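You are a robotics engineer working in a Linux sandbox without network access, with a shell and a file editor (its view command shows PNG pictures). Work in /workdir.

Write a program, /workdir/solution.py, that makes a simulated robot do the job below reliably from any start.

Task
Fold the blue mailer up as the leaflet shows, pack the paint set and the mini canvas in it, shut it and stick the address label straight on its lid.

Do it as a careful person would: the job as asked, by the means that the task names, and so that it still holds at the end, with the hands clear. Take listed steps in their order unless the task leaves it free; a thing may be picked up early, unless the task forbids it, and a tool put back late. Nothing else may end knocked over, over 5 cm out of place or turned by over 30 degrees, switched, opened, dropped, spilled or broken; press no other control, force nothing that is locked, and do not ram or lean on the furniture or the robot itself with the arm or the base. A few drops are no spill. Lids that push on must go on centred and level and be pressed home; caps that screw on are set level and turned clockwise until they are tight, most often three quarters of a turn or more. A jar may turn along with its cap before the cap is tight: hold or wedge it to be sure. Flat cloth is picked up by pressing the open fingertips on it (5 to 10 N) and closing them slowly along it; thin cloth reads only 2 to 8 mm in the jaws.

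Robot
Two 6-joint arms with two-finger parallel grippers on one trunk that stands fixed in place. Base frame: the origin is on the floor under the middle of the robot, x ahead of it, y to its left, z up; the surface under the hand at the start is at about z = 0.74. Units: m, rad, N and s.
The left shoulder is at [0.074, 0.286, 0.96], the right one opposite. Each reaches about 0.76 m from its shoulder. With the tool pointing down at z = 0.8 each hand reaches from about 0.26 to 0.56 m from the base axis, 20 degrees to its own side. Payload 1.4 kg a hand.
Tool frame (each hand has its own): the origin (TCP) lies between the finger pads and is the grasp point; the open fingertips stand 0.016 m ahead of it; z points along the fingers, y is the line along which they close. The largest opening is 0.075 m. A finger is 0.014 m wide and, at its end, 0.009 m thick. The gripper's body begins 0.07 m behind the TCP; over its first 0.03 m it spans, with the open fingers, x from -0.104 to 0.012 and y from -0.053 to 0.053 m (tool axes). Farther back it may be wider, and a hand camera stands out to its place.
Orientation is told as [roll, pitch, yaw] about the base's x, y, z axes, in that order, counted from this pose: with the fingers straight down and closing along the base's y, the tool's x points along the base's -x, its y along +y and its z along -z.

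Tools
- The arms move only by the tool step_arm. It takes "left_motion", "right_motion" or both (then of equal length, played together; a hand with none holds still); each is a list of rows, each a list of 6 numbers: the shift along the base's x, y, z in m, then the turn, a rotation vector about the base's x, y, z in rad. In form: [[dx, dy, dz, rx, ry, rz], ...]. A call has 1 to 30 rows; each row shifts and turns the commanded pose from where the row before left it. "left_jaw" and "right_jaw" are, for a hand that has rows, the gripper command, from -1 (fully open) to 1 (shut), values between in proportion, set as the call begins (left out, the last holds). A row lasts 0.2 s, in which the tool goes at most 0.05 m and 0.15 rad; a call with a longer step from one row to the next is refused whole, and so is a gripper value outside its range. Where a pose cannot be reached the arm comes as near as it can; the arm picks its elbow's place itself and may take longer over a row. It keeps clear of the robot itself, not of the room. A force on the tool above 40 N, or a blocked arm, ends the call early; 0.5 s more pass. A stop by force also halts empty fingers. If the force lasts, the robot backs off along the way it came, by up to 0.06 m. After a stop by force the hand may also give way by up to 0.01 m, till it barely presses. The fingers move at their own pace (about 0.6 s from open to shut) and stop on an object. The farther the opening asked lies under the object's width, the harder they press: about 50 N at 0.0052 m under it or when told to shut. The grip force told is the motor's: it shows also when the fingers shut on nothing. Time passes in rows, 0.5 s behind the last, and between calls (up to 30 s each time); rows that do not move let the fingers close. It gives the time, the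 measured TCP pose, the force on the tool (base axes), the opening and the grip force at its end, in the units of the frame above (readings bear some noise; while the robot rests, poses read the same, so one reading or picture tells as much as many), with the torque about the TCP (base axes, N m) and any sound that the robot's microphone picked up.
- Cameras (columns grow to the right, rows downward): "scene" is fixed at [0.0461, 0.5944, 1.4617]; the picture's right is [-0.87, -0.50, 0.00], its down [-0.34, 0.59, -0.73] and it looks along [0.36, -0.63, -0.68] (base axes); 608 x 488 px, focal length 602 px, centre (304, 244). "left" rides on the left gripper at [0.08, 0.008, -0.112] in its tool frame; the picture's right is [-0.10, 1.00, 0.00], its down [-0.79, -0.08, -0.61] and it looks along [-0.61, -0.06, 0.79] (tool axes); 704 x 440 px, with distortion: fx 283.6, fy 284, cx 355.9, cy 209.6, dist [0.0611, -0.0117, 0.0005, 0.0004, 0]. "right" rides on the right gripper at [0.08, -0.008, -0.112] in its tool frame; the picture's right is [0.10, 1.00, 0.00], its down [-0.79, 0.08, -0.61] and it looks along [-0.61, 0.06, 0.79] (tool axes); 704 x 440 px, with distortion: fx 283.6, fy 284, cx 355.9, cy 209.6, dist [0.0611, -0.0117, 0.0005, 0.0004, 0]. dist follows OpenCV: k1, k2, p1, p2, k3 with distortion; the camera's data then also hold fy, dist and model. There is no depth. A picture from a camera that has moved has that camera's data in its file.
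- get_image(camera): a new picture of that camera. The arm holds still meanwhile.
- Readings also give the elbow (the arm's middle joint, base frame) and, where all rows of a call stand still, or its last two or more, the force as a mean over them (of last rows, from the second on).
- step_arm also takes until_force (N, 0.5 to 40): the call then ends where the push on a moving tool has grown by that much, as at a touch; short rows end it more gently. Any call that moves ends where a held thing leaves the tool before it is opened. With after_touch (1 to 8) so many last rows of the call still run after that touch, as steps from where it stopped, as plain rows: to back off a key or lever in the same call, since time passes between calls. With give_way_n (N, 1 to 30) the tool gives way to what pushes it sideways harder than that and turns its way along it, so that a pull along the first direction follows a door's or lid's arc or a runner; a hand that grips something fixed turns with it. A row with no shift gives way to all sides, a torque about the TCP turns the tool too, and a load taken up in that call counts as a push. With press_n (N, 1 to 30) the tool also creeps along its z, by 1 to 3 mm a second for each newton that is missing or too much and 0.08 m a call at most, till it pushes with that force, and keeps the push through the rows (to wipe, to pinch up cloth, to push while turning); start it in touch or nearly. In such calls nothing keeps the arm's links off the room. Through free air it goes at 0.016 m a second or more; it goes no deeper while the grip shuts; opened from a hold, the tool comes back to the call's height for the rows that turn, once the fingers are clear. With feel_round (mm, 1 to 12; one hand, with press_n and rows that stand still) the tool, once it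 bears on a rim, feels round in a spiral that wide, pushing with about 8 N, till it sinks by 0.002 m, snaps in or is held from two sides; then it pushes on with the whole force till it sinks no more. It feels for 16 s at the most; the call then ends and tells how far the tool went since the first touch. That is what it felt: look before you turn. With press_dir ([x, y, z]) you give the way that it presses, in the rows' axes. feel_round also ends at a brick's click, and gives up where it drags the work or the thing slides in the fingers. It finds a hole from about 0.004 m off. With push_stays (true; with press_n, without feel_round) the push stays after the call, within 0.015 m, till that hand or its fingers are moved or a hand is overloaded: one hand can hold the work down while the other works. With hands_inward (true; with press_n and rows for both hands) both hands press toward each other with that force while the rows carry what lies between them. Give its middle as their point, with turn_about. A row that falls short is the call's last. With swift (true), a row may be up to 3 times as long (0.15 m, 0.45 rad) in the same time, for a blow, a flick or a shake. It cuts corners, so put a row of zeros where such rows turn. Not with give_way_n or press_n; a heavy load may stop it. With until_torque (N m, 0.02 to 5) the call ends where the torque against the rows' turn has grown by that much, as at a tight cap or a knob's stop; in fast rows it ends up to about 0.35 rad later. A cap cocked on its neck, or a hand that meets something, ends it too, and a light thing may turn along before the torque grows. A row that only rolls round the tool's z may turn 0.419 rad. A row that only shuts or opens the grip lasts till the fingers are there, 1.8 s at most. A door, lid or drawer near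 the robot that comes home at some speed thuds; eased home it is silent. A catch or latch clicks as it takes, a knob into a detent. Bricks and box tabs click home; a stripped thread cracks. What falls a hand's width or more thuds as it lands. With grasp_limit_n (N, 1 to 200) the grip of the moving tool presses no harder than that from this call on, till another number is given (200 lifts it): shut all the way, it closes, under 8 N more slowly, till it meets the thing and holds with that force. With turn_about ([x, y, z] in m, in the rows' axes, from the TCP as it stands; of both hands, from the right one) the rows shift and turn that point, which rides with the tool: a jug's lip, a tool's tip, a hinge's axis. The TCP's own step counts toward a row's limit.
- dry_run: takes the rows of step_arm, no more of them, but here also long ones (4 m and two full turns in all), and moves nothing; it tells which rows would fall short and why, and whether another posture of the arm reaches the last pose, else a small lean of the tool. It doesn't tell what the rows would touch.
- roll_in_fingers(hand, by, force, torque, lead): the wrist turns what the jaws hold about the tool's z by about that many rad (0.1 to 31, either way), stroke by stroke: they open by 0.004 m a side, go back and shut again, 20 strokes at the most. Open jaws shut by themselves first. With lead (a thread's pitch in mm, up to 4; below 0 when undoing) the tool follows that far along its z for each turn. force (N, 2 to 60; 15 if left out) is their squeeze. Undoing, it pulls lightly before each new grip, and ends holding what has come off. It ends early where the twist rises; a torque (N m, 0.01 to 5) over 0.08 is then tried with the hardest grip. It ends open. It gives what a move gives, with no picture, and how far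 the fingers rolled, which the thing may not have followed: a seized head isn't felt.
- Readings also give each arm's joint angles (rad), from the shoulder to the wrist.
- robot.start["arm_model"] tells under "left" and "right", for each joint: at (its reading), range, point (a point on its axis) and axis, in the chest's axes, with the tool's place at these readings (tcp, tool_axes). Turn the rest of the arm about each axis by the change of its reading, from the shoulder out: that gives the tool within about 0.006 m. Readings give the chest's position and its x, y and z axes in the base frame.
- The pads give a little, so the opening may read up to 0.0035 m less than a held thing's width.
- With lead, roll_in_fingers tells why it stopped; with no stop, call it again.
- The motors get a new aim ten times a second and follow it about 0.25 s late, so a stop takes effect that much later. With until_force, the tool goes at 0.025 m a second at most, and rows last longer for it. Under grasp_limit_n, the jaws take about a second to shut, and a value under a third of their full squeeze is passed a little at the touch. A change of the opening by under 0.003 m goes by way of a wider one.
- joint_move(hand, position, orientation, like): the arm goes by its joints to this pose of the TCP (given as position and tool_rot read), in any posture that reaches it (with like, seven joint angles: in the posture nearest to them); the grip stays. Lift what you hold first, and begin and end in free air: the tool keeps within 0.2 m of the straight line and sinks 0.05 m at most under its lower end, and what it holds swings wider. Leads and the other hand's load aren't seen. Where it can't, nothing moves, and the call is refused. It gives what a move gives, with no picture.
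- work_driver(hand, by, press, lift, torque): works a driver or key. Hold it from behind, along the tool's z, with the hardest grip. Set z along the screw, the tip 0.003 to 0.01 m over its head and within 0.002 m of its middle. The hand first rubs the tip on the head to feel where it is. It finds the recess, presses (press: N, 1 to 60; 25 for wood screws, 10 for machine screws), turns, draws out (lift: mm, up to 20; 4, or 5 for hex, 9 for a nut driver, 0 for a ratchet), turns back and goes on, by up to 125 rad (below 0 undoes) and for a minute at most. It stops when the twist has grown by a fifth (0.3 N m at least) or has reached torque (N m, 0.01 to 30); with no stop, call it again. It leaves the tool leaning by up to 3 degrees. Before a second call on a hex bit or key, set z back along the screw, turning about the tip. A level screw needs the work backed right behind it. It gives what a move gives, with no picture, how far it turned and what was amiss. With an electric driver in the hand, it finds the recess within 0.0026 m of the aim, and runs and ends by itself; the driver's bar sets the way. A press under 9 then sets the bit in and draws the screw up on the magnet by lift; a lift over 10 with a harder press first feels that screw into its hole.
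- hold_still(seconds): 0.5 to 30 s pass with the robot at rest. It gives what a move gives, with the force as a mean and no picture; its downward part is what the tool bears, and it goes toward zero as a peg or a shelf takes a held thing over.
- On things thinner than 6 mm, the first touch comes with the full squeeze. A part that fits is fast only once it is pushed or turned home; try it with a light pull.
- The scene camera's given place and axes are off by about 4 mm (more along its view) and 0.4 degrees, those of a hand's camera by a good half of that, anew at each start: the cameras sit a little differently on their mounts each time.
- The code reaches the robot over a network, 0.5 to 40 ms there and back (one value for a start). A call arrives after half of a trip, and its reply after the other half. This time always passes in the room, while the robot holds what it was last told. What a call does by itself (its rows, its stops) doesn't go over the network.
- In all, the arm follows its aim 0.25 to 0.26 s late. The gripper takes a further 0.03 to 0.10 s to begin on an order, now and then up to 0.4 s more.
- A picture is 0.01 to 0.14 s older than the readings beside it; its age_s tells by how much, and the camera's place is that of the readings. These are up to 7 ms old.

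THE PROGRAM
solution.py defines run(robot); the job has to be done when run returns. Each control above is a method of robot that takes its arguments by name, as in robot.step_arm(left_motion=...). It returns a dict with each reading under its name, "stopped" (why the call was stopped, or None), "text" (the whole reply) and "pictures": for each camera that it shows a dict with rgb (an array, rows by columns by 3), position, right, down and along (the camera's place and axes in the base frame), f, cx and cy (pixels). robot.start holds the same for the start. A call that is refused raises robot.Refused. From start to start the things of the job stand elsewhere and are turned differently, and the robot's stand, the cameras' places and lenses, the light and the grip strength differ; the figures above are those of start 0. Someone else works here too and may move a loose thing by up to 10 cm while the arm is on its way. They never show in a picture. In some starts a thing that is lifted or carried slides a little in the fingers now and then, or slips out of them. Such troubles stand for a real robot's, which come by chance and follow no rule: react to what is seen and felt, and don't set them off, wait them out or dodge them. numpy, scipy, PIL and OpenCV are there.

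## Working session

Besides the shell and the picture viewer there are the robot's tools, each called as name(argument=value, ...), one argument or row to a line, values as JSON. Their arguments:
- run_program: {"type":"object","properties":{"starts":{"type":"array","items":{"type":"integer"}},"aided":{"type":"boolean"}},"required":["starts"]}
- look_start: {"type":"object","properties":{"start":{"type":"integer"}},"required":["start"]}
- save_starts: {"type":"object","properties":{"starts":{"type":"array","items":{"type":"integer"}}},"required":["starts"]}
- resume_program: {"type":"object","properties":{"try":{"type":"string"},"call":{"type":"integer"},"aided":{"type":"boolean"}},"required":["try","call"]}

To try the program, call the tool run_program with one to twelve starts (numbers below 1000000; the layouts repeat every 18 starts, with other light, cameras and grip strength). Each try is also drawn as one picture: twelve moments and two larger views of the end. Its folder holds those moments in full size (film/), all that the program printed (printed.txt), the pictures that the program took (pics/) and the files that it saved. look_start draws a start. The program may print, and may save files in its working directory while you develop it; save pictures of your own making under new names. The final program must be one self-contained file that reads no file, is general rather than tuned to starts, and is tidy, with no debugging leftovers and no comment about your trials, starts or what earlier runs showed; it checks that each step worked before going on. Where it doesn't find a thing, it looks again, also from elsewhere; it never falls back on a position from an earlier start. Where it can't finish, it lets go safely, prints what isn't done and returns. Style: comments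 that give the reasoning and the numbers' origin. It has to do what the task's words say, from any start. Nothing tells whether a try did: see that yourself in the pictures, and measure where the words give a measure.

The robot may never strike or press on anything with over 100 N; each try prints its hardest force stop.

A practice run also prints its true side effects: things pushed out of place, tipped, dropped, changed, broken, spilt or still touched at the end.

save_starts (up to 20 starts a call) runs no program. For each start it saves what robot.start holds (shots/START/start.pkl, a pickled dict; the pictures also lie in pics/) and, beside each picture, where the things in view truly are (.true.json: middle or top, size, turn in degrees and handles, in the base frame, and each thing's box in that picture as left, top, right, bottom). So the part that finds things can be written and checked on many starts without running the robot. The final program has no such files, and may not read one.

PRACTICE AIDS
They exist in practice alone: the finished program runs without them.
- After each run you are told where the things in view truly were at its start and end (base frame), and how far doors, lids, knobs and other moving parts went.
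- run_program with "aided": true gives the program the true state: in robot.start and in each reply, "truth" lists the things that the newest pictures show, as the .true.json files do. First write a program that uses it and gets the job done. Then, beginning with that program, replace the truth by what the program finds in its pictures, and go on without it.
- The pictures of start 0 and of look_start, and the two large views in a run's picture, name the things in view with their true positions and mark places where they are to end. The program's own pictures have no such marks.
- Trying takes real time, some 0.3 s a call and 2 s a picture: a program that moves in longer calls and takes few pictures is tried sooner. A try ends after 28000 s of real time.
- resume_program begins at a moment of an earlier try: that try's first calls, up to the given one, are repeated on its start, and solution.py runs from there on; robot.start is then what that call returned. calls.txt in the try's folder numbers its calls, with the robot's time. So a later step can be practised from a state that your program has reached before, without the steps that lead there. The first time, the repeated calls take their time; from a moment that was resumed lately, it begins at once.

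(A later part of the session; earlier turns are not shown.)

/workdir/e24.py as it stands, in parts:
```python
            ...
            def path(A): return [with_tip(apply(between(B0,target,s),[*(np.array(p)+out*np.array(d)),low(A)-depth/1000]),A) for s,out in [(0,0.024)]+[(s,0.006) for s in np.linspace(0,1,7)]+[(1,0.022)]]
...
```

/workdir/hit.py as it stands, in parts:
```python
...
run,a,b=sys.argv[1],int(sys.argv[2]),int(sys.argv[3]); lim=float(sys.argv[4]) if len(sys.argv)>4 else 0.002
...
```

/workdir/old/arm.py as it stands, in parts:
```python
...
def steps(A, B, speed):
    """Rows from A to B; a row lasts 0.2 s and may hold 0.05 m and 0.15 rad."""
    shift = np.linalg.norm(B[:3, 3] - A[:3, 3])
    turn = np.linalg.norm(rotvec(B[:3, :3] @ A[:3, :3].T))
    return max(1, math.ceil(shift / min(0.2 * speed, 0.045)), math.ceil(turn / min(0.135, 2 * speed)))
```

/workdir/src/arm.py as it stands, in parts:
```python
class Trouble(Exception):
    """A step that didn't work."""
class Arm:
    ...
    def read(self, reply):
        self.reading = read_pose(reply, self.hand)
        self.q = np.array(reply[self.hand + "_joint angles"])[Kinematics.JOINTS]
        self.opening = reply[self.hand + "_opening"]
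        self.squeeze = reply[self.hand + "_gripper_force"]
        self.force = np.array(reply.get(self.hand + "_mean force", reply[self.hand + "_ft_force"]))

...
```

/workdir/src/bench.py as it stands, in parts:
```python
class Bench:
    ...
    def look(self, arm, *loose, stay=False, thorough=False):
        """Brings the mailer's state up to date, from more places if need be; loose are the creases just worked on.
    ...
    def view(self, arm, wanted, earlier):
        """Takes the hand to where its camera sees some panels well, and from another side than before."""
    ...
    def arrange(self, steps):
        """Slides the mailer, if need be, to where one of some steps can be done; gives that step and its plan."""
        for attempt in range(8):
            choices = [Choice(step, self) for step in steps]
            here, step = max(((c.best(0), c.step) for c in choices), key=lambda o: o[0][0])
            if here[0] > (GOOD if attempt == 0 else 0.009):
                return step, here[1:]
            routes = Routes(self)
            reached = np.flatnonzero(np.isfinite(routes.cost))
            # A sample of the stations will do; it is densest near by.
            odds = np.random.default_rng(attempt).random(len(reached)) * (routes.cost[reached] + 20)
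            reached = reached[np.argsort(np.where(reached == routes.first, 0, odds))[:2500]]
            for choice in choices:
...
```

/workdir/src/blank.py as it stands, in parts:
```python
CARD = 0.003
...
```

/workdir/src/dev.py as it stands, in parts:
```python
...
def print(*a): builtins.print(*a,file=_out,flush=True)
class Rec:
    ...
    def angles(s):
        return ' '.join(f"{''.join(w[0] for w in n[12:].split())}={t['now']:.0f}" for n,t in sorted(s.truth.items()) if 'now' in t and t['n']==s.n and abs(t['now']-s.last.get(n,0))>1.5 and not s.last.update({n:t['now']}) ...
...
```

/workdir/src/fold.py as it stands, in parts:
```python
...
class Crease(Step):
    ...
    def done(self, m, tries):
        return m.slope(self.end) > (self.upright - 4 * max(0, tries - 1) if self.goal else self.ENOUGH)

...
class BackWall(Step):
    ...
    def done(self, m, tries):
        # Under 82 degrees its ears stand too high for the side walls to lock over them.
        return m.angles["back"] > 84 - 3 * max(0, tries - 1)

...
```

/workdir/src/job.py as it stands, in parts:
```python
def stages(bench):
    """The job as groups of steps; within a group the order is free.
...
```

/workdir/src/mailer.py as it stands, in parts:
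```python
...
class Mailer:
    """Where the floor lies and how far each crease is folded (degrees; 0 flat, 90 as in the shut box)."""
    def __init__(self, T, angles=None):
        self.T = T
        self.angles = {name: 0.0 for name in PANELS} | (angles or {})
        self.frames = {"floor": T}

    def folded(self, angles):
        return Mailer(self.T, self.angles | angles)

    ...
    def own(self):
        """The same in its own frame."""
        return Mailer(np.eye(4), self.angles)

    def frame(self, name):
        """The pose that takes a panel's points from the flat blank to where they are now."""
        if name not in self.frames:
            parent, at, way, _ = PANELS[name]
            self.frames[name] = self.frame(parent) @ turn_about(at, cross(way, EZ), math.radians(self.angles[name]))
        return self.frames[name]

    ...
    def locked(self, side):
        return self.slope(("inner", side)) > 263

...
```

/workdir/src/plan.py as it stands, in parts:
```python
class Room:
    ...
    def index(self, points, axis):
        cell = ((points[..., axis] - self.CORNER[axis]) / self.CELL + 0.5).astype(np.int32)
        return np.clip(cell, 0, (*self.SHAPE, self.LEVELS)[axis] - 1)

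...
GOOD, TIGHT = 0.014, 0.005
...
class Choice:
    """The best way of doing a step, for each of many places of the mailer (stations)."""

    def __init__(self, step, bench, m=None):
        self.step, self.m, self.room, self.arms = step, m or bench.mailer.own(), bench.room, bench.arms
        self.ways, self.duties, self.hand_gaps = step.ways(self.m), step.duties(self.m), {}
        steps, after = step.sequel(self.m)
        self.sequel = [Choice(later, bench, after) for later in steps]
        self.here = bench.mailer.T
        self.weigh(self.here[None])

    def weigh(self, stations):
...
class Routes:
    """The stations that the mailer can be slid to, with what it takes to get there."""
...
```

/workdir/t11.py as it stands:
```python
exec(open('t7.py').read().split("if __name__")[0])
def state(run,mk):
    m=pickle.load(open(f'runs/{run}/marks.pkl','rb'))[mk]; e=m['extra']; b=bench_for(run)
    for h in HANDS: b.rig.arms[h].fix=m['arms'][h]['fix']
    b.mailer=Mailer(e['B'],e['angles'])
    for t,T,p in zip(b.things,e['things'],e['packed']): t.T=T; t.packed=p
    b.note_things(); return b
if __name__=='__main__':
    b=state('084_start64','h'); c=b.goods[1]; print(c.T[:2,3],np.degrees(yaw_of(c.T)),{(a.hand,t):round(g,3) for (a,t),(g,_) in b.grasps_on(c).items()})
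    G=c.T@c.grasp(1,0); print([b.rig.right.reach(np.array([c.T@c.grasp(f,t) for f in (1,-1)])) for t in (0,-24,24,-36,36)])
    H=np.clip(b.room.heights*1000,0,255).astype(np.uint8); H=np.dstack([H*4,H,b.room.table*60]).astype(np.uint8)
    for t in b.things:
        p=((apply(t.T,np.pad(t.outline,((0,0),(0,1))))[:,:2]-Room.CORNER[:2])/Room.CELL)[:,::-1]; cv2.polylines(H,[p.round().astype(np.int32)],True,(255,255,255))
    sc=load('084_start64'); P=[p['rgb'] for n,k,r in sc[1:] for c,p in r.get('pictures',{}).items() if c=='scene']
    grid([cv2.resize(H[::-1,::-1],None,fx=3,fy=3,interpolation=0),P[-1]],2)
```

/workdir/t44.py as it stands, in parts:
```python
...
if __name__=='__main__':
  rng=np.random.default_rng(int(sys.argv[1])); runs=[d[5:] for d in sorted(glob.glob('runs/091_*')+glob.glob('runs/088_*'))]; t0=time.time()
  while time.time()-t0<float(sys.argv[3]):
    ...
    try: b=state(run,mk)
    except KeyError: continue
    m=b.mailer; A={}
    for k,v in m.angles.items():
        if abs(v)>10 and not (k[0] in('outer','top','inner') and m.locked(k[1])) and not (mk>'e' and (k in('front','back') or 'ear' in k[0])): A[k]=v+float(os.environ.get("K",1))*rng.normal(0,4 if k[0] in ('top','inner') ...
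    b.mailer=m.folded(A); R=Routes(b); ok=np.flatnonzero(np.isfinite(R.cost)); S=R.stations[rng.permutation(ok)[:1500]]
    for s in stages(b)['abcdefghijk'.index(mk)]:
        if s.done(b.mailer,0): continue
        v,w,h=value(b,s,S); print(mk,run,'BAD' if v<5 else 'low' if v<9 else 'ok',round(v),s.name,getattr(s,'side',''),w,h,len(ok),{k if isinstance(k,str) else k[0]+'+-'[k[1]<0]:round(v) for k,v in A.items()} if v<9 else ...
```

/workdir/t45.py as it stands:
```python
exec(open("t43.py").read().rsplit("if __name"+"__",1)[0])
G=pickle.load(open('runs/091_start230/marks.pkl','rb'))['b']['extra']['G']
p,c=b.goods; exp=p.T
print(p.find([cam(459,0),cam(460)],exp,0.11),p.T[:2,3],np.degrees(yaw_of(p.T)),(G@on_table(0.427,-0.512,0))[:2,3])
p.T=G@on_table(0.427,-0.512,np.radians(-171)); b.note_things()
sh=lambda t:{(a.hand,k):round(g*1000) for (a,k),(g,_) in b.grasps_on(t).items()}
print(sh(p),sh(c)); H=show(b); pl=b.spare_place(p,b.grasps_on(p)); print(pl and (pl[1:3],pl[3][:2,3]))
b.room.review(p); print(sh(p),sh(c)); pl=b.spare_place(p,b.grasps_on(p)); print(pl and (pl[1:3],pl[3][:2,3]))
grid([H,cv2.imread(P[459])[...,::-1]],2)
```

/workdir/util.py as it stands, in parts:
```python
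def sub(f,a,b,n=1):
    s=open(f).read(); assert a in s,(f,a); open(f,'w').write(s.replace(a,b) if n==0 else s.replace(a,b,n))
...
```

```bash
cd /workdir && cat src/mailer.py && sed -n 1,130p src/pack.py
```

```text
def make_panels():
    """name: (parent, a point on the crease, the way from the crease into the panel, outline), on the flat blank (m).

    The sizes were measured on pictures of the blank. A name's second part is the side: 1 right, -1 left.
    """
    tuck = [(73.6, 203), (73.7, 235), (71, 243), (66.3, 249.3), (59.6, 253.5), (52, 255.3)]
    front = [(85, -49), (85, -108.2), (10, -108.2), (7, -101)]
    table = {"floor": (None, (0, 0), (0, 1), box_corners(-88.4, 88.4, -49, 49)),
             "front": ("floor", (0, -49), (0, -1), [(-u, v) for u, v in front] + [(0, -98)] + front[::-1]),
             "back": ("floor", (0, 49), (0, 1), box_corners(-85, 85, 49, 108.2)),
             "lid": ("back", (0, 108.2), (0, 1), box_corners(-78.5, 78.5, 108.2, 203)),
             "tuck": ("lid", (0, 203), (0, 1), tuck + [(-u, v) for u, v in tuck[::-1]])}
    ear = [(85, 52), (128, 52), (131, 55), (131, 89.8), (105.6, 104.4), (85, 105.6)]
    wing = [(77, 109.5), (90, 113.2), (103, 121.2), (116, 134.3), (128, 150), (128, 177.4), (77, 196)]
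    for s in (1, -1):
        sides = {"front ear": ("front", 85, [(u, -v) for u, v in ear[::-1]]),
                 "back ear": ("back", 85, ear),
                 "wing": ("lid", 77, wing),
                 "outer": ("floor", 88.4, box_corners(88.4, 147.3, -50.3, 50.3)),
                 "top": (("outer", s), 147.3, box_corners(147.3, 154.1, -46, 46)),
                 "inner": (("top", s), 154.1, [(154.1, -46), (212, -43), (212, 43), (154.1, 46)])}
        for name, (parent, crease, outline) in sides.items():
            table[name, s] = (parent, (s * crease, 0), (s, 0), [(s * u, v) for u, v in outline[::s]])
    return {name: (parent, np.array([*at, 500 * CARD]) / 1000, np.array([*way, 0.0]), np.array(outline) / 1000)
            for name, (parent, at, way, outline) in table.items()}


def hull_sides(outline):
    corners = outline[ConvexHull(outline).vertices]
    along = np.roll(corners, -1, 0) - corners
    normals = np.c_[along[:, 1], -along[:, 0]] / np.linalg.norm(along, axis=1)[:, None]
    return normals, dot(normals, corners)


def along_outline(outline, step):
    points = [np.linspace(a, b, int(np.linalg.norm(b - a) / step) + 1, endpoint=False)
              for a, b in zip(outline, np.roll(outline, -1, 0))]
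    return np.pad(np.vstack(points), ((0, 0), (0, 1)), constant_values=CARD / 2)


HEIGHT = 62   # mm, of the side walls
PANELS = make_panels()
SIDES = {name: hull_sides(panel[3]) for name, panel in PANELS.items()}
EDGES = {name: along_outline(panel[3], 0.025) for name, panel in PANELS.items()}


class Mailer:
    """Where the floor lies and how far each crease is folded (degrees; 0 flat, 90 as in the shut box)."""

    def __init__(self, T, angles=None):
        self.T = T
        self.angles = {name: 0.0 for name in PANELS} | (angles or {})
        self.frames = {"floor": T}

    def folded(self, angles):
        return Mailer(self.T, self.angles | angles)

    def shut(self):
        return self.folded({name: 90 for name in ("front", "back", "lid", "tuck", ("wing", 1), ("wing", -1))})

    def moved(self, T):
        return Mailer(on_table(*T[:2, 3], yaw_of(T)), self.angles)

    def own(self):
        """The same in its own frame."""
        return Mailer(np.eye(4), self.angles)

    def frame(self, name):
        """The pose that takes a panel's points from the flat blank to where they are now."""
        if name not in self.frames:
            parent, at, way, _ = PANELS[name]
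            self.frames[name] = self.frame(parent) @ turn_about(at, cross(way, EZ), math.radians(self.angles[name]))
        return self.frames[name]

    def slope(self, name):
        """A panel's angle with those of the parallel creases before it."""
        parent, _, way, _ = PANELS[name]
        return self.angles[name] + (self.slope(parent) if parent != "floor" and way @ PANELS[parent][2] > 0 else 0)

    def locked(self, side):
        return self.slope(("inner", side)) > 263

    def at(self, name, u, v, w=1.5):
        """A point given in mm on the flat blank; w is 0 on the outer face and 3 on the inner."""
        return apply(self.frame(name), np.array([u, v, w]) / 1000)

    def way(self, name, u, v, w):
        return self.frame(name)[:3, :3] @ unit([u, v, w])

    def crease(self, name, along=0):
        """A frame on a panel's crease, fixed to its parent: x outward, y along the crease, z to the inner face."""
        parent, at, way, _ = PANELS[name]
        side = cross(EZ, way)
        return self.frame(parent) @ pose(at + along / 1000 * np.abs(side), np.c_[way, side, EZ])

    def gap(self, balls, skip=()):
        """The distance between some balls and the panels; a little short off their corners."""
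        gaps = []
        for name in PANELS:
            if name not in skip:
                p = apply(inv(self.frame(name)), balls[..., :3])
                normals, offsets = SIDES[name]
                beside = np.maximum((p[..., :2] @ normals.T - offsets).max(-1), 0)
                gaps.append((np.hypot(beside, p[..., 2] - CARD / 2) - CARD / 2 - balls[..., 3]).min(-1))
        return np.min(gaps, 0)

    def rims(self):
        """Points along the edges of all panels, as balls."""
        points = np.vstack([apply(self.frame(name), EDGES[name]) for name in PANELS])
        return np.c_[points, np.zeros(len(points))]

    def touching(self, name, u, v, axes):
        """The tool pose with the shut fingers at (u, v) and just on a panel's inner face."""
        F = self.frame(name)
        T = with_tip(self.at(name, u, v, 3), axes)
        p = apply(inv(F) @ T, FINGER_EDGES)
        outline = PANELS[name][3]
        over = ((p[:, :2] >= outline.min(0)) & (p[:, :2] <= outline.max(0))).all(1)
        return shifted(T, (CARD - p[over, 2]).max() * F[:3, 2])

    def grasping(self, name, u, v, flip, tilt=0):
        """The tool pose with the jaws across a panel, coming over its free edge, tilted in the panel's plane."""
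        F = self.frame(name)[:3, :3]
        return tool(self.at(name, u, v), -F @ rot(math.radians(tilt) * EZ) @ PANELS[name][2], flip * F[:, 2])

    def leaning(self, toward, lean, facing):
        """Tool axes: the fingers' flat side faces one way, then the wrist leans toward another (degrees from u)."""
        axis = rot(math.radians(toward) * EZ) @ EY
        return self.T[:3, :3] @ rot(math.radians(lean) * axis) @ rot(math.radians(facing - 180) * EZ) @ DOWN


def crease_moment(length, angle):
    """What a crease pushes back with (N m) when it is first folded to this angle."""
    # Measured: the card keeps 0.565 of every degree beyond 13, and springs with 3 N m a radian and metre.
    return 3.0 * length * math.radians(angle - 0.565 * max(0, angle - 13))


class BendTuck(Step):
    """Pinches the tuck flap again and bends it forward, while it keeps the lid down."""
    name = "bend the tuck flap"
    BEND = [(-75, 75), (-92, 110), (-92, 128)]   # lid, tuck flap
    LET_GO = (-66, 82)
    loose, opening = ["lid", "tuck"], 0.05

    def done(self, m, tries):
        return m.angles["tuck"] > 54

    def states(self, m):
        return [m, m.folded({"lid": self.BEND[0][0], "tuck": 40}), m.folded({"lid": self.BEND[-1][0], "tuck": 90})]

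    def duties(self, m):
        slants = [(0, 0)] + list(itertools.product(range(180, 361, 30), (10, 20)))
        return [floor_holds(m, [m], [("floor", u, -22) for u in (-35, 0, 35)], slants, (0, 180)) + rim_holds(m, [m], (-35,))]

    def pinching(self, m, lid, tuck, u, flip, tilt):
        return m.folded({"lid": lid, "tuck": tuck}).grasping("tuck", u, 217, flip, tilt)

    def ways(self, m):
        ways = []
        for how in itertools.product((-25, 25), (1, -1), (0, -15, 15)):
            # The jaws come over the flap nearly upright, and turn it that far as they shut.
            keys = [(m.angles["lid"], max(m.angles["tuck"], 75 - m.slope("lid")))] + self.BEND + [self.LET_GO]
            poses = [self.pinching(m, *key, *how) for key in keys]
            gap = min(m.folded({"lid": lid}).gap(placed(T, upper(SHUT_HAND, 0.01)), ["tuck"]) for T, (lid, _) in zip(poses, keys))
            if gap > 0.004:
                poses = [poses[0] @ pose([0, 0, -0.06])] + poses + [poses[-1] @ pose([0, 0, -0.06])]
                ways.append(Way(poses, AJAR_HAND, how, max(0, 0.01 - gap) + 1e-4 * abs(how[2])))
        return ways

    def run(self, bench, arm, way, holder, hold):
        rig, m, poses = bench.rig, bench.mailer, list(bench.mailer.T @ way.poses)
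        bench.press(holder, hold, 18)
        bench.travel(arm, poses[0], 0.07)
        rig.move({arm: poses[1]}, speed=0.1)
        rig.play({arm: [arm.aim] * 6}, {arm: 0}, grasp_limit_n=200)
        if not 0.001 < arm.opening < 0.007:
            raise Trouble("the jaws missed the tuck flap")
        lid, tuck = self.BEND[-1]
        bent, twist = m.folded({"lid": lid}), crease_moment(0.147, tuck - 15)
        last = arm.loaded(poses[-3], 1.5 * twist / 0.095 * bent.way("lid", 0, 0, -1), bent.at("lid", way.how[0], 203),
                          twist * m.T[:3, 0])
        rig.move({arm: poses[2:-3] + [last]}, speed=0.08)
        rig.wait(10)
        debug_look(bench, arm, "tuck")
        rig.move({arm: poses[-2]}, speed=0.08)
        rig.grip({arm: 0.03})
        rig.move({arm: poses[-1]}, speed=0.15)
        bench.let_go(holder)
        bench.mailer = m.folded({"lid": -60, "tuck": 77})
        bench.look(arm, *self.loose)


class Pack(Step):
    """Lays a thing lengthwise into the box, on what is there already."""

    def __init__(self, bench, thing, level):
        self.bench, self.thing, self.name = bench, thing, f"pack the {thing.name}"
        self.level = CARD + level

    def place(self, flip):
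        """Off the middle by 0.012 m, so that the fingers' wide side comes down inside the side wall."""
        return pose([0.012 * np.sign(self.thing.grasp(flip, 0)[0, 0]), 0.001, self.level])

    def done(self, m, tries):
        return self.thing.packed

    def ways(self, m):
        ways = []
        # The long walls give way to a finger that grazes them.
        m = m.folded({wall: min(m.angles[wall], 86) for wall in ("front", "back")})
        # Where the mailer is in the way of a grasp, another station may free it.
        grasps = self.bench.grasps_on(self.thing, mind_mailer=False) | self.bench.grasps_on(self.thing)
        for ((arm, tilt), (gap, pick)), flip in itertools.product(grasps.items(), (1, -1)):
            G = self.place(flip) @ self.thing.grasp(flip, tilt)
            poses = np.array([shifted(G, up * EZ) for up in np.linspace(0.075, 0, 19)])
            shape = hand_shape(2 * self.thing.half[1] + 0.008)
            if m.gap(placed(poses, upper(shape, 0.01))).min() > 0:
                errand = np.vstack([placed(shifted(pick, up * EZ), OPEN_HAND[OUTERMOST]) for up in (0, 0.04)])
                ways.append(Way(poses[::9], shape, (flip, tilt), max(0, GOOD - gap) / 2 + 1e-4 * abs(tilt),
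                                only=arm, errand=errand))
        return ways

    def run(self, bench, arm, way, *_):
        bench.carry(self.thing, arm, *way.how, bench.mailer.T @ self.place(way.how[0]))
        bench.look(arm)


class Shut(Step):
    """One finger brings the lid over; with the other it pinches the tuck flap in and takes it past the front wall."""
    name = "shut the lid"
    loose, opening = ["lid", "tuck"], 0.075
    ON_LID, ON_FLAP = 32, 29   # mm from the flap's crease
    # The lid's slope, the wrist's lean backward, and the finger's distance from the flap's crease. It stays near that
    # crease until the flap points below the other finger, or lid and flap would jam between the two.
    OVER = np.array([(20, 22, 26), (60, 22, 24), (90, 22, 17), (110, 18, 16), (125, 13, 19), (134, 10, 25), (136, 10, ON_LID)])
    # The lid's slope and the flap's angle. From 106 degrees on, the flap's edge passes inside the front wall.
    TUCK = [(137, 98), (138, 116), (148, 116), (158, 115)]
    SQUARE = -20   # the lean at which the front finger reaches 0.01 m down the front wall

    def __init__(self, afterwards):
        self.afterwards = afterwards

    def done(self, m, tries):
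        return m.slope("lid") > 170

    def closing(self, m, slope, tuck=None):
        return m.folded({"back": 90, "lid": slope - 90, "tuck": m.angles["tuck"] if tuck is None else tuck})

    def states(self, m):
        return [m] + [self.closing(m, slope) for slope in (90, 135)] + [self.closing(m, 180, 90)]

    def sequel(self, m):
        # The shut box has nothing left to slide it by.
        return self.afterwards, m.shut()

    def duties(self, m):
        return [rim_holds(m, self.states(m), (-25, 0, 25))]

    def pushing(self, m, u, flip, tilt, slope, lean, reach, width=0.075):
        """The hand's pose with the rear finger on the lid."""
        m = self.closing(m, slope)
        tip, back = m.at("lid", u, 203 - reach, 0), m.T[:3, :3] @ rot(-math.radians(lean) * EX) @ EY
        # While the lid hangs back, it is its free end that the finger touches.
        tip = tip + max(0, (m.at("lid", u, 204.5, 0) - tip) @ back) * back
        return tool(tip - back * width / 2, -rot(math.radians(tilt) * back) @ cross(m.T[:3, 0], back), flip * back)
```

```bash
cd /workdir && export OMP_NUM_THREADS=1 OPENBLAS_NUM_THREADS=1 && cat t43.py t23.py && cat src/things.py && time python3 t45.py
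```

```text
exec(open("t42.py").read().rsplit("if __name"+"__",1)[0])
import glob,json
d='runs/090_start230'
calls=[l.split() for l in open(d+'/calls.txt') if l[0].isdigit()]
pics=sorted(glob.glob(d+'/pics/*.png'),key=lambda f:int(os.path.basename(f).split('_')[0]))[3:]
P={int(c[0]):f for f,c in zip(pics,[c for c in calls if c[3]=='get_image'])}
b=stuck(); scene=pickle.load(open('runs/091_start230/marks.pkl','rb'))['b']['scene']
def cam(n,width=0.03):
    f=P[n]; p=json.load(open(f[:-3]+'json')); p['rgb']=cv2.imread(f)[...,::-1].copy(); c=Camera(p); h=f.split('_')[-1][:-4]
    if h=='scene': c.T=scene; return c
    a=b.rig.arms[h]; reading=c.given@inv(a.mount); q=a.kin.posture(reading); now=a.correction(q)@reading; c.arm=a; c.T=now@a.lens()
    for part in hand_parts(width)[:3]: c.hide(placed(now,part))
    return c
def txt(fit): return f"{fit.misfit:.2f} {fit.mailer.T[:2,3].round(3)} {np.degrees(yaw_of(fit.mailer.T)):.0f} "+' '.join(f'{k}={v:.0f}' for k,v in fit.mailer.angles.items() if abs(v)>3)+f' ? {fit.open_questions()}'
if __name__=='__main__':
    m=b.mailer; near=m.at('floor',0,40)
    S=[Sight(cam(444),near),Sight(cam(443,0.06),near)]
    fit=max((Fit(S,m.moved(on_table(0.38,-0.14,np.radians(y))),[('wing',-1),('wing',1)],wide=True) for y in (-30,30,90)),key=lambda f:f.score); print(txt(fit))
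    e=fit.mailer.moved(m.T)
    fit=Fit([Sight(cam(452),near),Sight(cam(451),near)],e,[]); print(txt(fit))
    b.mailer=fit.mailer
    for s in (Ear('front',1),Ear('front',-1)): diag(b,s)
    m=stuck().mailer.own()
    for front in (88,94,100):
        for inner in (20,30,40,50):
            print(front,inner,[(len(Ear('front',1).ways(mm)),len(Ear('front',1).duties(mm)[0])) for ear in (-60,-40,-20,0) for mm in [m.folded({'front':front,('front ear',1):ear,('front ear',-1):ear,('inner',1):inner,('inner',-1):inner})]])
exec(open("t16.py").read().rsplit("if __name"+"__",1)[0])
def show(b):
    H=np.clip(b.room.heights*1000,0,255).astype(np.uint8); H=np.dstack([np.minimum(H,63)*4,H,b.room.table*60]).astype(np.uint8); H=cv2.resize(H,None,fx=4,fy=4,interpolation=0)
    px=lambda P:((P[:,:2]-Room.CORNER[:2])/Room.CELL*4+2)[:,::-1].round().astype(np.int32)
    for t in b.things: cv2.polylines(H,[px(apply(t.T,np.pad(t.outline,((0,0),(0,1)))))],True,(255,255,255))
    for k in PANELS: cv2.polylines(H,[px(apply(b.mailer.frame(k),np.pad(PANELS[k][3],((0,0),(0,1)))))],True,(0,255,255))
    return H[::-1,::-1]
if __name__=='__main__':
  b=state('086_start81','z'); m=b.mailer
  for s in stages(b)[0]:
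    c=Choice(s,b); print(s.flap,'space',c.space*1000,'work',c.work.max()*1000)
    for w in c.ways:
        T=m.T@w.poses
        for a in b.arms: print('   ',a.hand,w.how,round(w.cost*1000),(a.reach(T)*1000).round(),(b.room.gap(a.kin.shape(T,w.shape[OUTERMOST]),a.hand)*1000).round()) if (a.reach(T)>-0.03).all() else 0
  grid([show(b),cv2.imread('runs/086_start81/film/'+sorted(os.listdir('runs/086_start81/film'))[-3])[...,::-1]],2)


class Thing:
    """A loose thing, known by the colour and the size (m) of its top."""
    TILTS = (0, -12, 12, -24, 24, -36, 36)   # of the hand along it, in degrees

    def __init__(self, name, colour, length, width, height):
        self.name, self.colour, self.height = name, colour, height
        self.half = np.array([length, width, height]) / 2
        self.outline = np.array(box_corners(-1, 1, -1, 1)) * self.half[:2]
        self.T, self.pictures = None, []   # its pose, on the table under its middle, and where it was last found
        self.packed = self.moved_aside = False

    def boxes(self):
        """The room that it takes: poses and half sizes."""
        return [(shifted(self.T, self.height / 2 * EZ), self.half)]

    def grasp(self, flip, tilt):
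        """The tool pose across its width, in its own frame; the fingertips stay 4 mm above what it lies on."""
        axes = rot((flip < 0) * np.pi * EZ) @ DOWN @ rot(math.radians(tilt) * EY)
        return with_tip([0, 0, 0.004 + 0.006 * abs(math.sin(math.radians(tilt)))], axes)

    def layers(self):
        """Outlines on its top, each with what its colours count for it."""
        return [(self.outline, {self.colour: 1, "wood": -1, "card": -0.5})]

    def silhouette(self, camera):
        return 1 - camera.shows("wood") - camera.shows("card") - camera.hidden

    def find(self, cameras, near=None, within=0.0):
        """Looks for it all over the table, or within some distance of a pose and at its level. Tells if it is there."""
        cell, corner, shape, level = 0.004, np.array([0.1, -0.66]), (170, 290), TABLE
        if near is not None:
            corner, shape, level = near[:2, 3] - within - 0.07, (round(2 * (within + 0.07) / cell),) * 2, near[2, 3]
        layers = []
        for outline, colours in self.layers():
            votes = (sum(weight * camera.shows(colour) for colour, weight in colours.items()) for camera in cameras)
            layers.append((outline, mosaic(cameras, votes, cell, corner, shape, level + self.height)))
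        T, quality = match_outlines(layers, cell, corner, 3, 6)
        debug('   quality', self.name, float(quality))
        if quality > 0.4:
            self.T, self.pictures = self.refined(cameras, shifted(T, (level - TABLE) * EZ)), cameras[-8:]
        return quality > 0.4

    def refined(self, cameras, T):
        """The pose near T at which its rim best fits its silhouette in the nearest pictures."""
        rim, normals = edge_points(self.outline, 0.003)
        views = []
        for camera in sorted(cameras, key=lambda c: np.linalg.norm(c.T[:3, 3] - T[:3, 3])):
            # Where a side is turned to the camera, its lower edge is the rim.
            facing = dot(apply(inv(T), camera.T[:3, 3]) - rim, normals) > 0
            points = rim + (self.height - 2 * self.half[2] * facing)[:, None] * EZ
            pixels = camera.project(apply(T, points + np.array([-0.008, 0.008])[:, None, None] * normals))
            seen = (camera.inside(pixels) & (sample(camera.hidden, pixels) == 0)).all(0)
            if seen.mean() > 0.6 and len(views) < 6:
                views.append((camera, cv2.GaussianBlur(self.silhouette(camera), (0, 0), 1), points[seen], normals[seen]))

        def moved(x):
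            return T @ pose([x[0], x[1], 0], rot(x[2] / self.half[0] * EZ))

        def misfit(x, depths):
            steps = depths[:, None, None]
            return sum((np.sign(depths) @ sample(image, camera.project(apply(moved(x), points + steps * out)))).sum()
                       for camera, image, points, out in views)

        x = np.zeros(3)
        for reach in (0.006, 0.002):
            x = optimize.minimize(misfit, x, (np.linspace(-reach, reach, 6),), "Nelder-Mead", options={
                "initial_simplex": x + reach * np.eye(4, 3), "xatol": 1e-4, "fatol": 1.0}).x
        return moved(x)


class Label(Thing):
    """The label, which sticks out over the front edge of its dark feeder; its y runs toward the feeder."""
    BEHIND, FEEDER = 0.0475, np.array([0.06, 0.059, 0.0375])   # the feeder's middle from the label's; its half sizes

    def __init__(self):
        super().__init__("label", "paper", 0.054, 0.07, 0)
        self.height = 2 * self.FEEDER[2]
        self.stuck = Thing("label", "white", *2 * self.half)   # the same once it is on the lid

    def boxes(self):
        # The label itself is brushed off by the lightest touch, so it is given 5 mm more.
        return [(self.T @ pose([0, behind, self.height / 2]), half)
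                for behind, half in ((self.BEHIND, self.FEEDER), (0, self.half + [0.005, 0.005, self.height / 2]))]

    def layers(self):
        x, y, _ = self.FEEDER
        top = box_corners(-x, x, self.BEHIND - y, self.BEHIND + y)
        notch = self.outline[[0, 3, 2, 1]].clip([-1, self.BEHIND - y], 1)
        return [(self.outline, {"paper": 1, "dark": -1, "wood": -1, "card": -1}),
                (np.vstack([top[:1], notch, top[1:]]), {"dark": 1, "paper": -1, "wood": -1, "card": -1})]

    def silhouette(self, camera):
        return camera.shows("paper")


def loose_things():
    return Thing("paint set", "orange", 0.11, 0.038, 0.018), Thing("canvas", "white", 0.076, 0.051, 0.017), Label()
True [ 0.45 -0.53] 3.61483266699394 [ 0.43 -0.51]
{} {('right', 0): 9, ('right', -12): 8, ('right', 12): 13, ('right', -24): 16, ('right', -36): 10}
None
{} {('right', 0): 9, ('right', -12): 8, ('right', 12): 13, ('right', -24): 16, ('right', -36): 10}
None
real	0m6.965s
user	0m6.324s
sys	0m0.581s
```

View /workdir/pics/z.png

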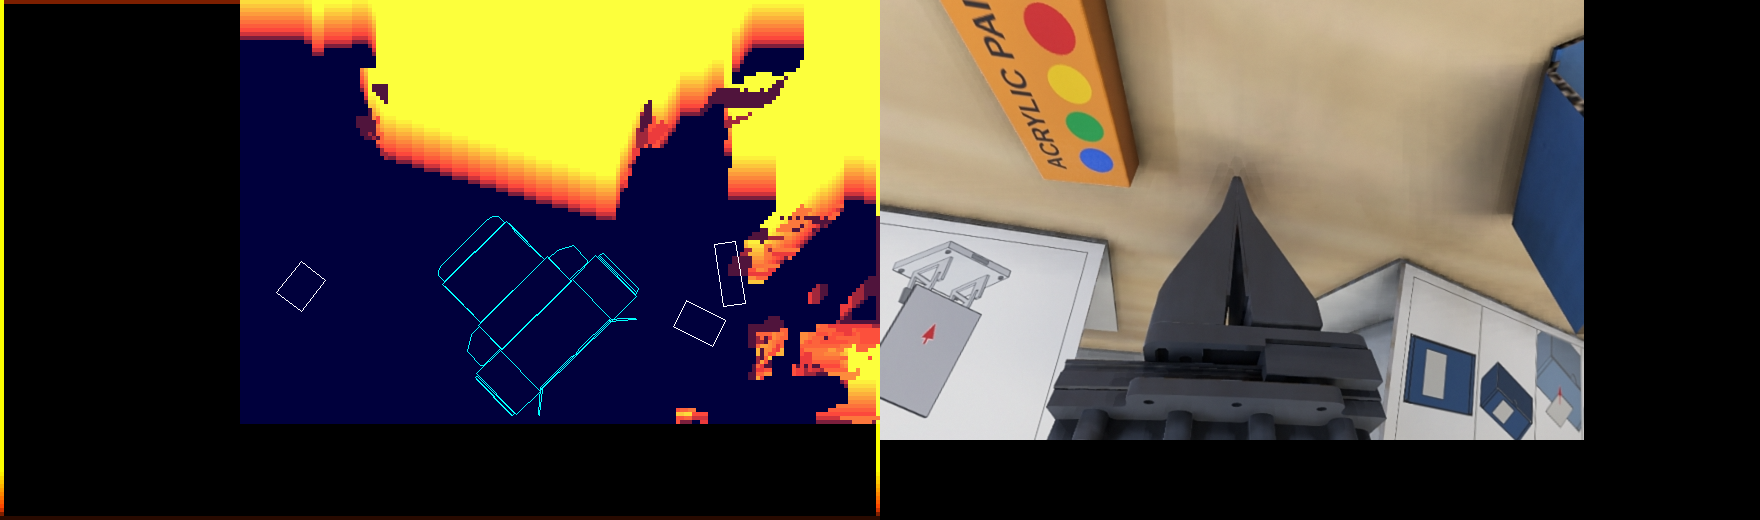

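```bash
cd /workdir && grep -n "def mosaic" -A22 src/*.py | head -60; grep -n "def table_map" -A14 src/*.py; grep -n "def grid" -A12 *.py | head -30; cat t42.py; grep -n "def state" -A28 t11.py; cat runs/090_start230/printed.txt | tail -5
```

```text
src/blank.py:76:def mosaic(cameras, images, cell, corner, shape, z):
src/blank.py-77-    """The mean of some images as seen from above; near and steep views count most."""
src/blank.py-78-    points = np.dstack([*(np.indices(shape) * cell + np.reshape(corner, (2, 1, 1))), np.full(shape, z)])
src/blank.py-79-    total, weights = 0, 1e-9
src/blank.py-80-    for camera, image in zip(cameras, images):
src/blank.py-81-        sharpness = (camera.T[2, 3] - z) * camera.f[0] ** 2 / np.linalg.norm(points - camera.T[:3, 3], axis=-1) ** 3
src/blank.py-82-        total = total + np.abs(sharpness) * table_map(camera, image, cell, corner, shape, z)
src/blank.py-83-        weights = weights + np.abs(sharpness) * table_map(camera, np.float32(1 - camera.hidden), cell, corner, shape, z)
src/blank.py-84-    return total / weights
src/blank.py-85-
src/blank.py-86-
src/blank.py-87-def match_outlines(layers, cell, corner, band, turn):
src/blank.py-88-    """The place on the table where some outlines best fit their maps of evidence, and how well (0 to 1)."""
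src/blank.py-89-    half = math.ceil(max(np.linalg.norm(outline, axis=1).max() for outline, _ in layers) / cell) + band
src/blank.py-90-    best = (0.0, None)
src/blank.py-91-    for yaw in np.radians(np.arange(0, 360, turn)):
src/blank.py-92-        score = 0
src/blank.py-93-        for outline, evidence in layers:
src/blank.py-94-            inside = np.zeros((2 * half + 1,) * 2, np.uint8)
src/blank.py-95-            corners = (outline @ rot(yaw * EZ)[:2, :2].T / cell + half)[:, ::-1]
src/blank.py-96-            cv2.fillPoly(inside, [np.round(corners * 16).astype(np.int32)], 1, shift=4)
src/blank.py-97-            # Evidence inside the outline counts for it, evidence in a band round it against it.
src/blank.py-98-            around = cv2.dilate(inside, np.ones((2 * band + 1,) * 2)) - inside
src/blank.py:68:def table_map(camera, image, cell, corner, shape, z=TABLE):
src/blank.py-69-    """An image as seen from straight above; rows run along x, columns along y."""
src/blank.py-70-    points = np.dstack([*(np.indices(shape) * cell + np.reshape(corner, (2, 1, 1))), np.full(shape, z)])
src/blank.py-71-    pixels = camera.project(points)
src/blank.py-72-    seen = camera.inside(pixels) & ((points - camera.T[:3, 3]) @ camera.T[:3, 2] > 0.05)
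src/blank.py-73-    return (sample(image, pixels).T * seen.T).T
src/blank.py-74-
src/blank.py-75-
src/blank.py-76-def mosaic(cameras, images, cell, corner, shape, z):
src/blank.py-77-    """The mean of some images as seen from above; near and steep views count most."""
src/blank.py-78-    points = np.dstack([*(np.indices(shape) * cell + np.reshape(corner, (2, 1, 1))), np.full(shape, z)])
src/blank.py-79-    total, weights = 0, 1e-9
src/blank.py-80-    for camera, image in zip(cameras, images):
src/blank.py-81-        sharpness = (camera.T[2, 3] - z) * camera.f[0] ** 2 / np.linalg.norm(points - camera.T[:3, 3], axis=-1) ** 3
src/blank.py-82-        total = total + np.abs(sharpness) * table_map(camera, image, cell, corner, shape, z)
lg.py:11:def grid(ims,cols,name='/workdir/pics/z.png'):
lg.py-12-    h=max(i.shape[0] for i in ims); w=max(i.shape[1] for i in ims)
lg.py-13-    ims=[np.pad(i,((0,h-i.shape[0]),(0,w-i.shape[1]),(0,0))) for i in ims]
lg.py-14-    while len(ims)%cols: ims.append(ims[0]*0)
lg.py-15-    cv2.imwrite(name,np.vstack([np.hstack(ims[i:i+cols]) for i in range(0,len(ims),cols)])[...,::-1])
exec(open("t23.py").read().rsplit("if __name"+"__",1)[0])
def stuck():
    b=state('091_start230','b'); G=pickle.load(open('runs/091_start230/marks.pkl','rb'))['b']['extra']['G']
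    A=dict(b.mailer.angles); A.update({'front':94.3,('front ear',1):-39.4,('front ear',-1):-39.4,('top',1):52.7,('inner',1):30.5,('top',-1):53.4,('inner',-1):35,('wing',-1):89.7})
    b.mailer=Mailer(G@on_table(0.318,-0.209,np.radians(-45)),A); return b
if __name__=='__main__':
    b=stuck(); print(b.mailer.angles)
    m=b.mailer.own(); print('rim gap',rims_gap(m.rims(),b.mailer.T[None],b.room))
    for w in handles(m):
        for a in b.arms:
            T=b.mailer.T@w.poses; print(a.hand,w.how,(a.reach(T)*1000).round(),(b.room.gap(a.kin.shape(T,w.shape[OUTERMOST]),a.hand)*1000).round()) if a.reach(T).min()>-0.03 else 0
    R=Routes(b); print(len(R.cost),np.isfinite(R.cost).sum())
    for s in (Ear('front',1),Ear('front',-1)): diag(b,s)
    grid([show(b)],1)
2:def state(run,mk):
3-    m=pickle.load(open(f'runs/{run}/marks.pkl','rb'))[mk]; e=m['extra']; b=bench_for(run)
4-    for h in HANDS: b.rig.arms[h].fix=m['arms'][h]['fix']
5-    b.mailer=Mailer(e['B'],e['angles'])
6-    for t,T,p in zip(b.things,e['things'],e['packed']): t.T=T; t.packed=p
7-    b.note_things(); return b
8-if __name__=='__main__':
9-    b=state('084_start64','h'); c=b.goods[1]; print(c.T[:2,3],np.degrees(yaw_of(c.T)),{(a.hand,t):round(g,3) for (a,t),(g,_) in b.grasps_on(c).items()})
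10-    G=c.T@c.grasp(1,0); print([b.rig.right.reach(np.array([c.T@c.grasp(f,t) for f in (1,-1)])) for t in (0,-24,24,-36,36)])
11-    H=np.clip(b.room.heights*1000,0,255).astype(np.uint8); H=np.dstack([H*4,H,b.room.table*60]).astype(np.uint8)
12-    for t in b.things:
13-        p=((apply(t.T,np.pad(t.outline,((0,0),(0,1))))[:,:2]-Room.CORNER[:2])/Room.CELL)[:,::-1]; cv2.polylines(H,[p.round().astype(np.int32)],True,(255,255,255))
14-    sc=load('084_start64'); P=[p['rgb'] for n,k,r in sc[1:] for c,p in r.get('pictures',{}).items() if c=='scene']
15-    grid([cv2.resize(H[::-1,::-1],None,fx=3,fy=3,interpolation=0),P[-1]],2)
Stopped because there is no room to turn a front ear in. Not done: turn a front ear in, fold the back wall, turn a back ear in, roll a side wall over, bend the tuck flap, pack the paint set, pack the canvas, shut the lid, stick the label on, press the label down.
```

```bash
cd /workdir && export OMP_NUM_THREADS=1 OPENBLAS_NUM_THREADS=1 && cat > /tmp/p1.py <<'EOF'
import sys; sys.path.insert(0,'/workdir')
from util import sub
sub('src/mailer.py','''    def __init__(self, T, angles=None):
        self.T = T
''','''    def __init__(self, T, angles=None, give=0.0):
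        self.T, self.give = T, give   # give: how far a hand may push the panels aside
''',1)
sub('src/mailer.py','''        return Mailer(self.T, self.angles | angles)
''','''        return Mailer(self.T, self.angles | angles, self.give)
''',1)
sub('src/mailer.py','''    def own(self):
        """The same in its own frame."""
        return Mailer(np.eye(4), self.angles)
''','''    def own(self, give=0.0):
        """The same in its own frame."""
        return Mailer(np.eye(4), self.angles, give)
''',1)
sub('src/mailer.py','''                gaps.append((np.hypot(beside, p[..., 2] - CARD / 2) - CARD / 2 - balls[..., 3]).min(-1))
''','''                thick = CARD / 2 - self.give * (name != "floor")
                gaps.append((np.hypot(beside, p[..., 2] - CARD / 2) - thick - balls[..., 3]).min(-1))
''',1)
sub('src/plan.py','''    def __init__(self, step, bench, m=None):
        self.step, self.m, self.room, self.arms = step, m or bench.mailer.own(), bench.room, bench.arms
''','''    def __init__(self, step, bench, m=None):
        self.step, self.m, self.room, self.arms = step, m or bench.mailer.own(), bench.room, bench.arms
''',1)
sub('src/bench.py','''        for attempt in range(8):
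            choices = [Choice(step, self) for step in steps]
''','''        give = 0.0
        for attempt in range(10):
            choices = [Choice(step, self, self.mailer.own(give)) for step in steps]
''',1)
sub('src/bench.py','''                    continue
                raise Trouble("there is no room to " + steps[0].name)
''','''                    continue
                if give > 0.01:
                    raise Trouble("there is no room to " + steps[0].name)
                # A flap that seems to bar every way may have been misjudged; if not, it yields to a hand that brushes it.
                if not give:
                    self.view(self.rig.right, [], [])
                    self.look(self.rig.right, thorough=True)
                give += 0.004
                continue
''',1)
EOF
cat util.py; python3 /tmp/p1.py; diff -r src old/src_090 | grep -c '^[<>]'
cat > t46.py <<'EOF'
exec(open("t44.py").read().rsplit("if __name"+"__",1)[0])
def value(b,step,S,give):
    c=Choice(step,b,b.mailer.own(give)); c.weigh(S); top=np.argsort(-c.value)[:60]; best=-1
    for k in top:
        if c.value[k]<=max(best,TIGHT) or best>0.012: break
        best=max(best,c.best(k)[0])
    return round(best*1000),len(c.ways),[len(d) for d in c.duties]
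rng=np.random.default_rng(int(sys.argv[1])); runs=[d[5:] for d in sorted(glob.glob('runs/091_*')+glob.glob('runs/088_*'))]; t0=time.time()
while time.time()-t0<float(sys.argv[3]):
    run=rng.choice(runs); mk=rng.choice(list(sys.argv[2]))
    try: b=state(run,mk)
    except KeyError: continue
    m=b.mailer; A={}
    for k,v in m.angles.items():
        if abs(v)>10 and not (k[0] in('outer','top','inner') and m.locked(k[1])) and not (mk>'e' and (k in('front','back') or 'ear' in k[0])): A[k]=v+float(os.environ.get("K",1))*rng.normal(0,4 if k[0] in ('top','inner') else 5 if k in('front','back') else 8)
    b.mailer=m.folded(A); R=Routes(b); ok=np.flatnonzero(np.isfinite(R.cost)); S=R.stations[rng.permutation(ok)[:1500]]
    for s in stages(b)['abcdefghijk'.index(mk)]:
        if s.done(b.mailer,0): continue
        out=[]
        for give in (0,0.004,0.008,0.012):
            out.append(value(b,s,S,give))
            if out[-1][0]>5: break
        print(mk,run,'BAD' if out[-1][0]<=5 else 'ok' if len(out)==1 else 'saved',s.name,getattr(s,'side',''),out,len(ok),{k if isinstance(k,str) else k[0]+'+-'[k[1]<0]:round(v) for k,v in A.items()} if out[-1][0]<=5 else '',flush=True)
EOF
cat b; ./b e55; (K=1.8 python3 t46.py 1 de 170 > /tmp/o1.txt 2>&1 &  K=1.8 python3 t46.py 2 bcdegi 170 > /tmp/o2.txt 2>&1; wait); cat /tmp/o1.txt /tmp/o2.txt | awk '{print $1,$3}' | sort | uniq -c; grep -hv " ok " /tmp/o1.txt /tmp/o2.txt | cut -c1-420
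```

```text
def sub(f,a,b,n=1):
    s=open(f).read(); assert a in s,(f,a); open(f,'w').write(s.replace(a,b) if n==0 else s.replace(a,b,n))
def cut(f,a,b,new=''):
    s=open(f).read(); i=s.index(a); j=s.index(b,i) if b else len(s); open(f,'w').write(s[:i]+new+s[j:])
31
#!/bin/bash
# b eN [run mark]
e=$1; shift; cat x.py $e.py > /tmp/exp.py; python3 build.py /tmp/exp.py "$@"
      6 b ok
      7 c ok
     20 d ok
     10 d saved
     18 e ok
     12 e saved
      4 g ok
      8 i ok
e 088_start100 saved roll a side wall over 1 [(-1000, 0, [8]), (18, 8, [15])] 15583 
e 088_start100 saved roll a side wall over -1 [(-1000, 0, [15]), (24, 8, [51])] 15583 
d 091_start284 saved turn a back ear in -1 [(-1000, 2, [37]), (25, 8, [8])] 10101 
d 091_start248 saved turn a back ear in 1 [(-1000, 0, [16]), (11, 3, [45])] 8634 
d 091_start248 saved turn a back ear in -1 [(-1000, 0, [14]), (23, 5, [31])] 8634 
d 091_start230 saved turn a back ear in 1 [(-1000, 0, [72]), (-1000, 0, [18]), (23, 15, [29])] 8309 
d 091_start230 saved turn a back ear in -1 [(-1000, 11, [85]), (23, 17, [137])] 8309 
d 091_start230 saved turn a back ear in -1 [(-1000, 1, [15]), (11, 2, [9])] 5949 
e 091_start266 saved roll a side wall over 1 [(-1000, 0, [0]), (13, 2, [22])] 11797 
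e 091_start266 saved roll a side wall over -1 [(-1000, 0, [4]), (20, 2, [37])] 11797 
d 091_start284 saved turn a back ear in 1 [(-1000, 1, [9]), (-1000, 5, [25]), (-1000, 6, [17]), (23, 15, [46])] 10420 
d 091_start248 saved turn a back ear in 1 [(-1000, 1, [1]), (-1000, 4, [9]), (22, 9, [13])] 11082 
d 091_start248 saved turn a back ear in -1 [(-1000, 0, [8]), (14, 5, [20])] 11082 
e 091_start230 saved roll a side wall over 1 [(-1000, 0, [2]), (13, 7, [46])] 10957 
e 091_start230 saved roll a side wall over -1 [(-1000, 0, [16]), (14, 8, [24])] 10957 
e 091_start230 saved roll a side wall over 1 [(-1000, 0, [5]), (14, 4, [8])] 10389 
e 091_start230 saved roll a side wall over -1 [(-1000, 0, [1]), (14, 4, [24])] 10389 
d 088_start94 saved turn a back ear in 1 [(-1000, 1, [61]), (12, 5, [107])] 11438 
e 088_start105 saved roll a side wall over 1 [(-1000, 0, [20]), (20, 9, [25])] 10058 
e 088_start105 saved roll a side wall over -1 [(-1000, 0, [6]), (12, 10, [8])] 10058 
e 088_start105 saved roll a side wall over 1 [(-1000, 0, [0]), (21, 8, [18])] 9723 
e 088_start105 saved roll a side wall over -1 [(-1000, 0, [1]), (22, 8, [23])] 9723 
```

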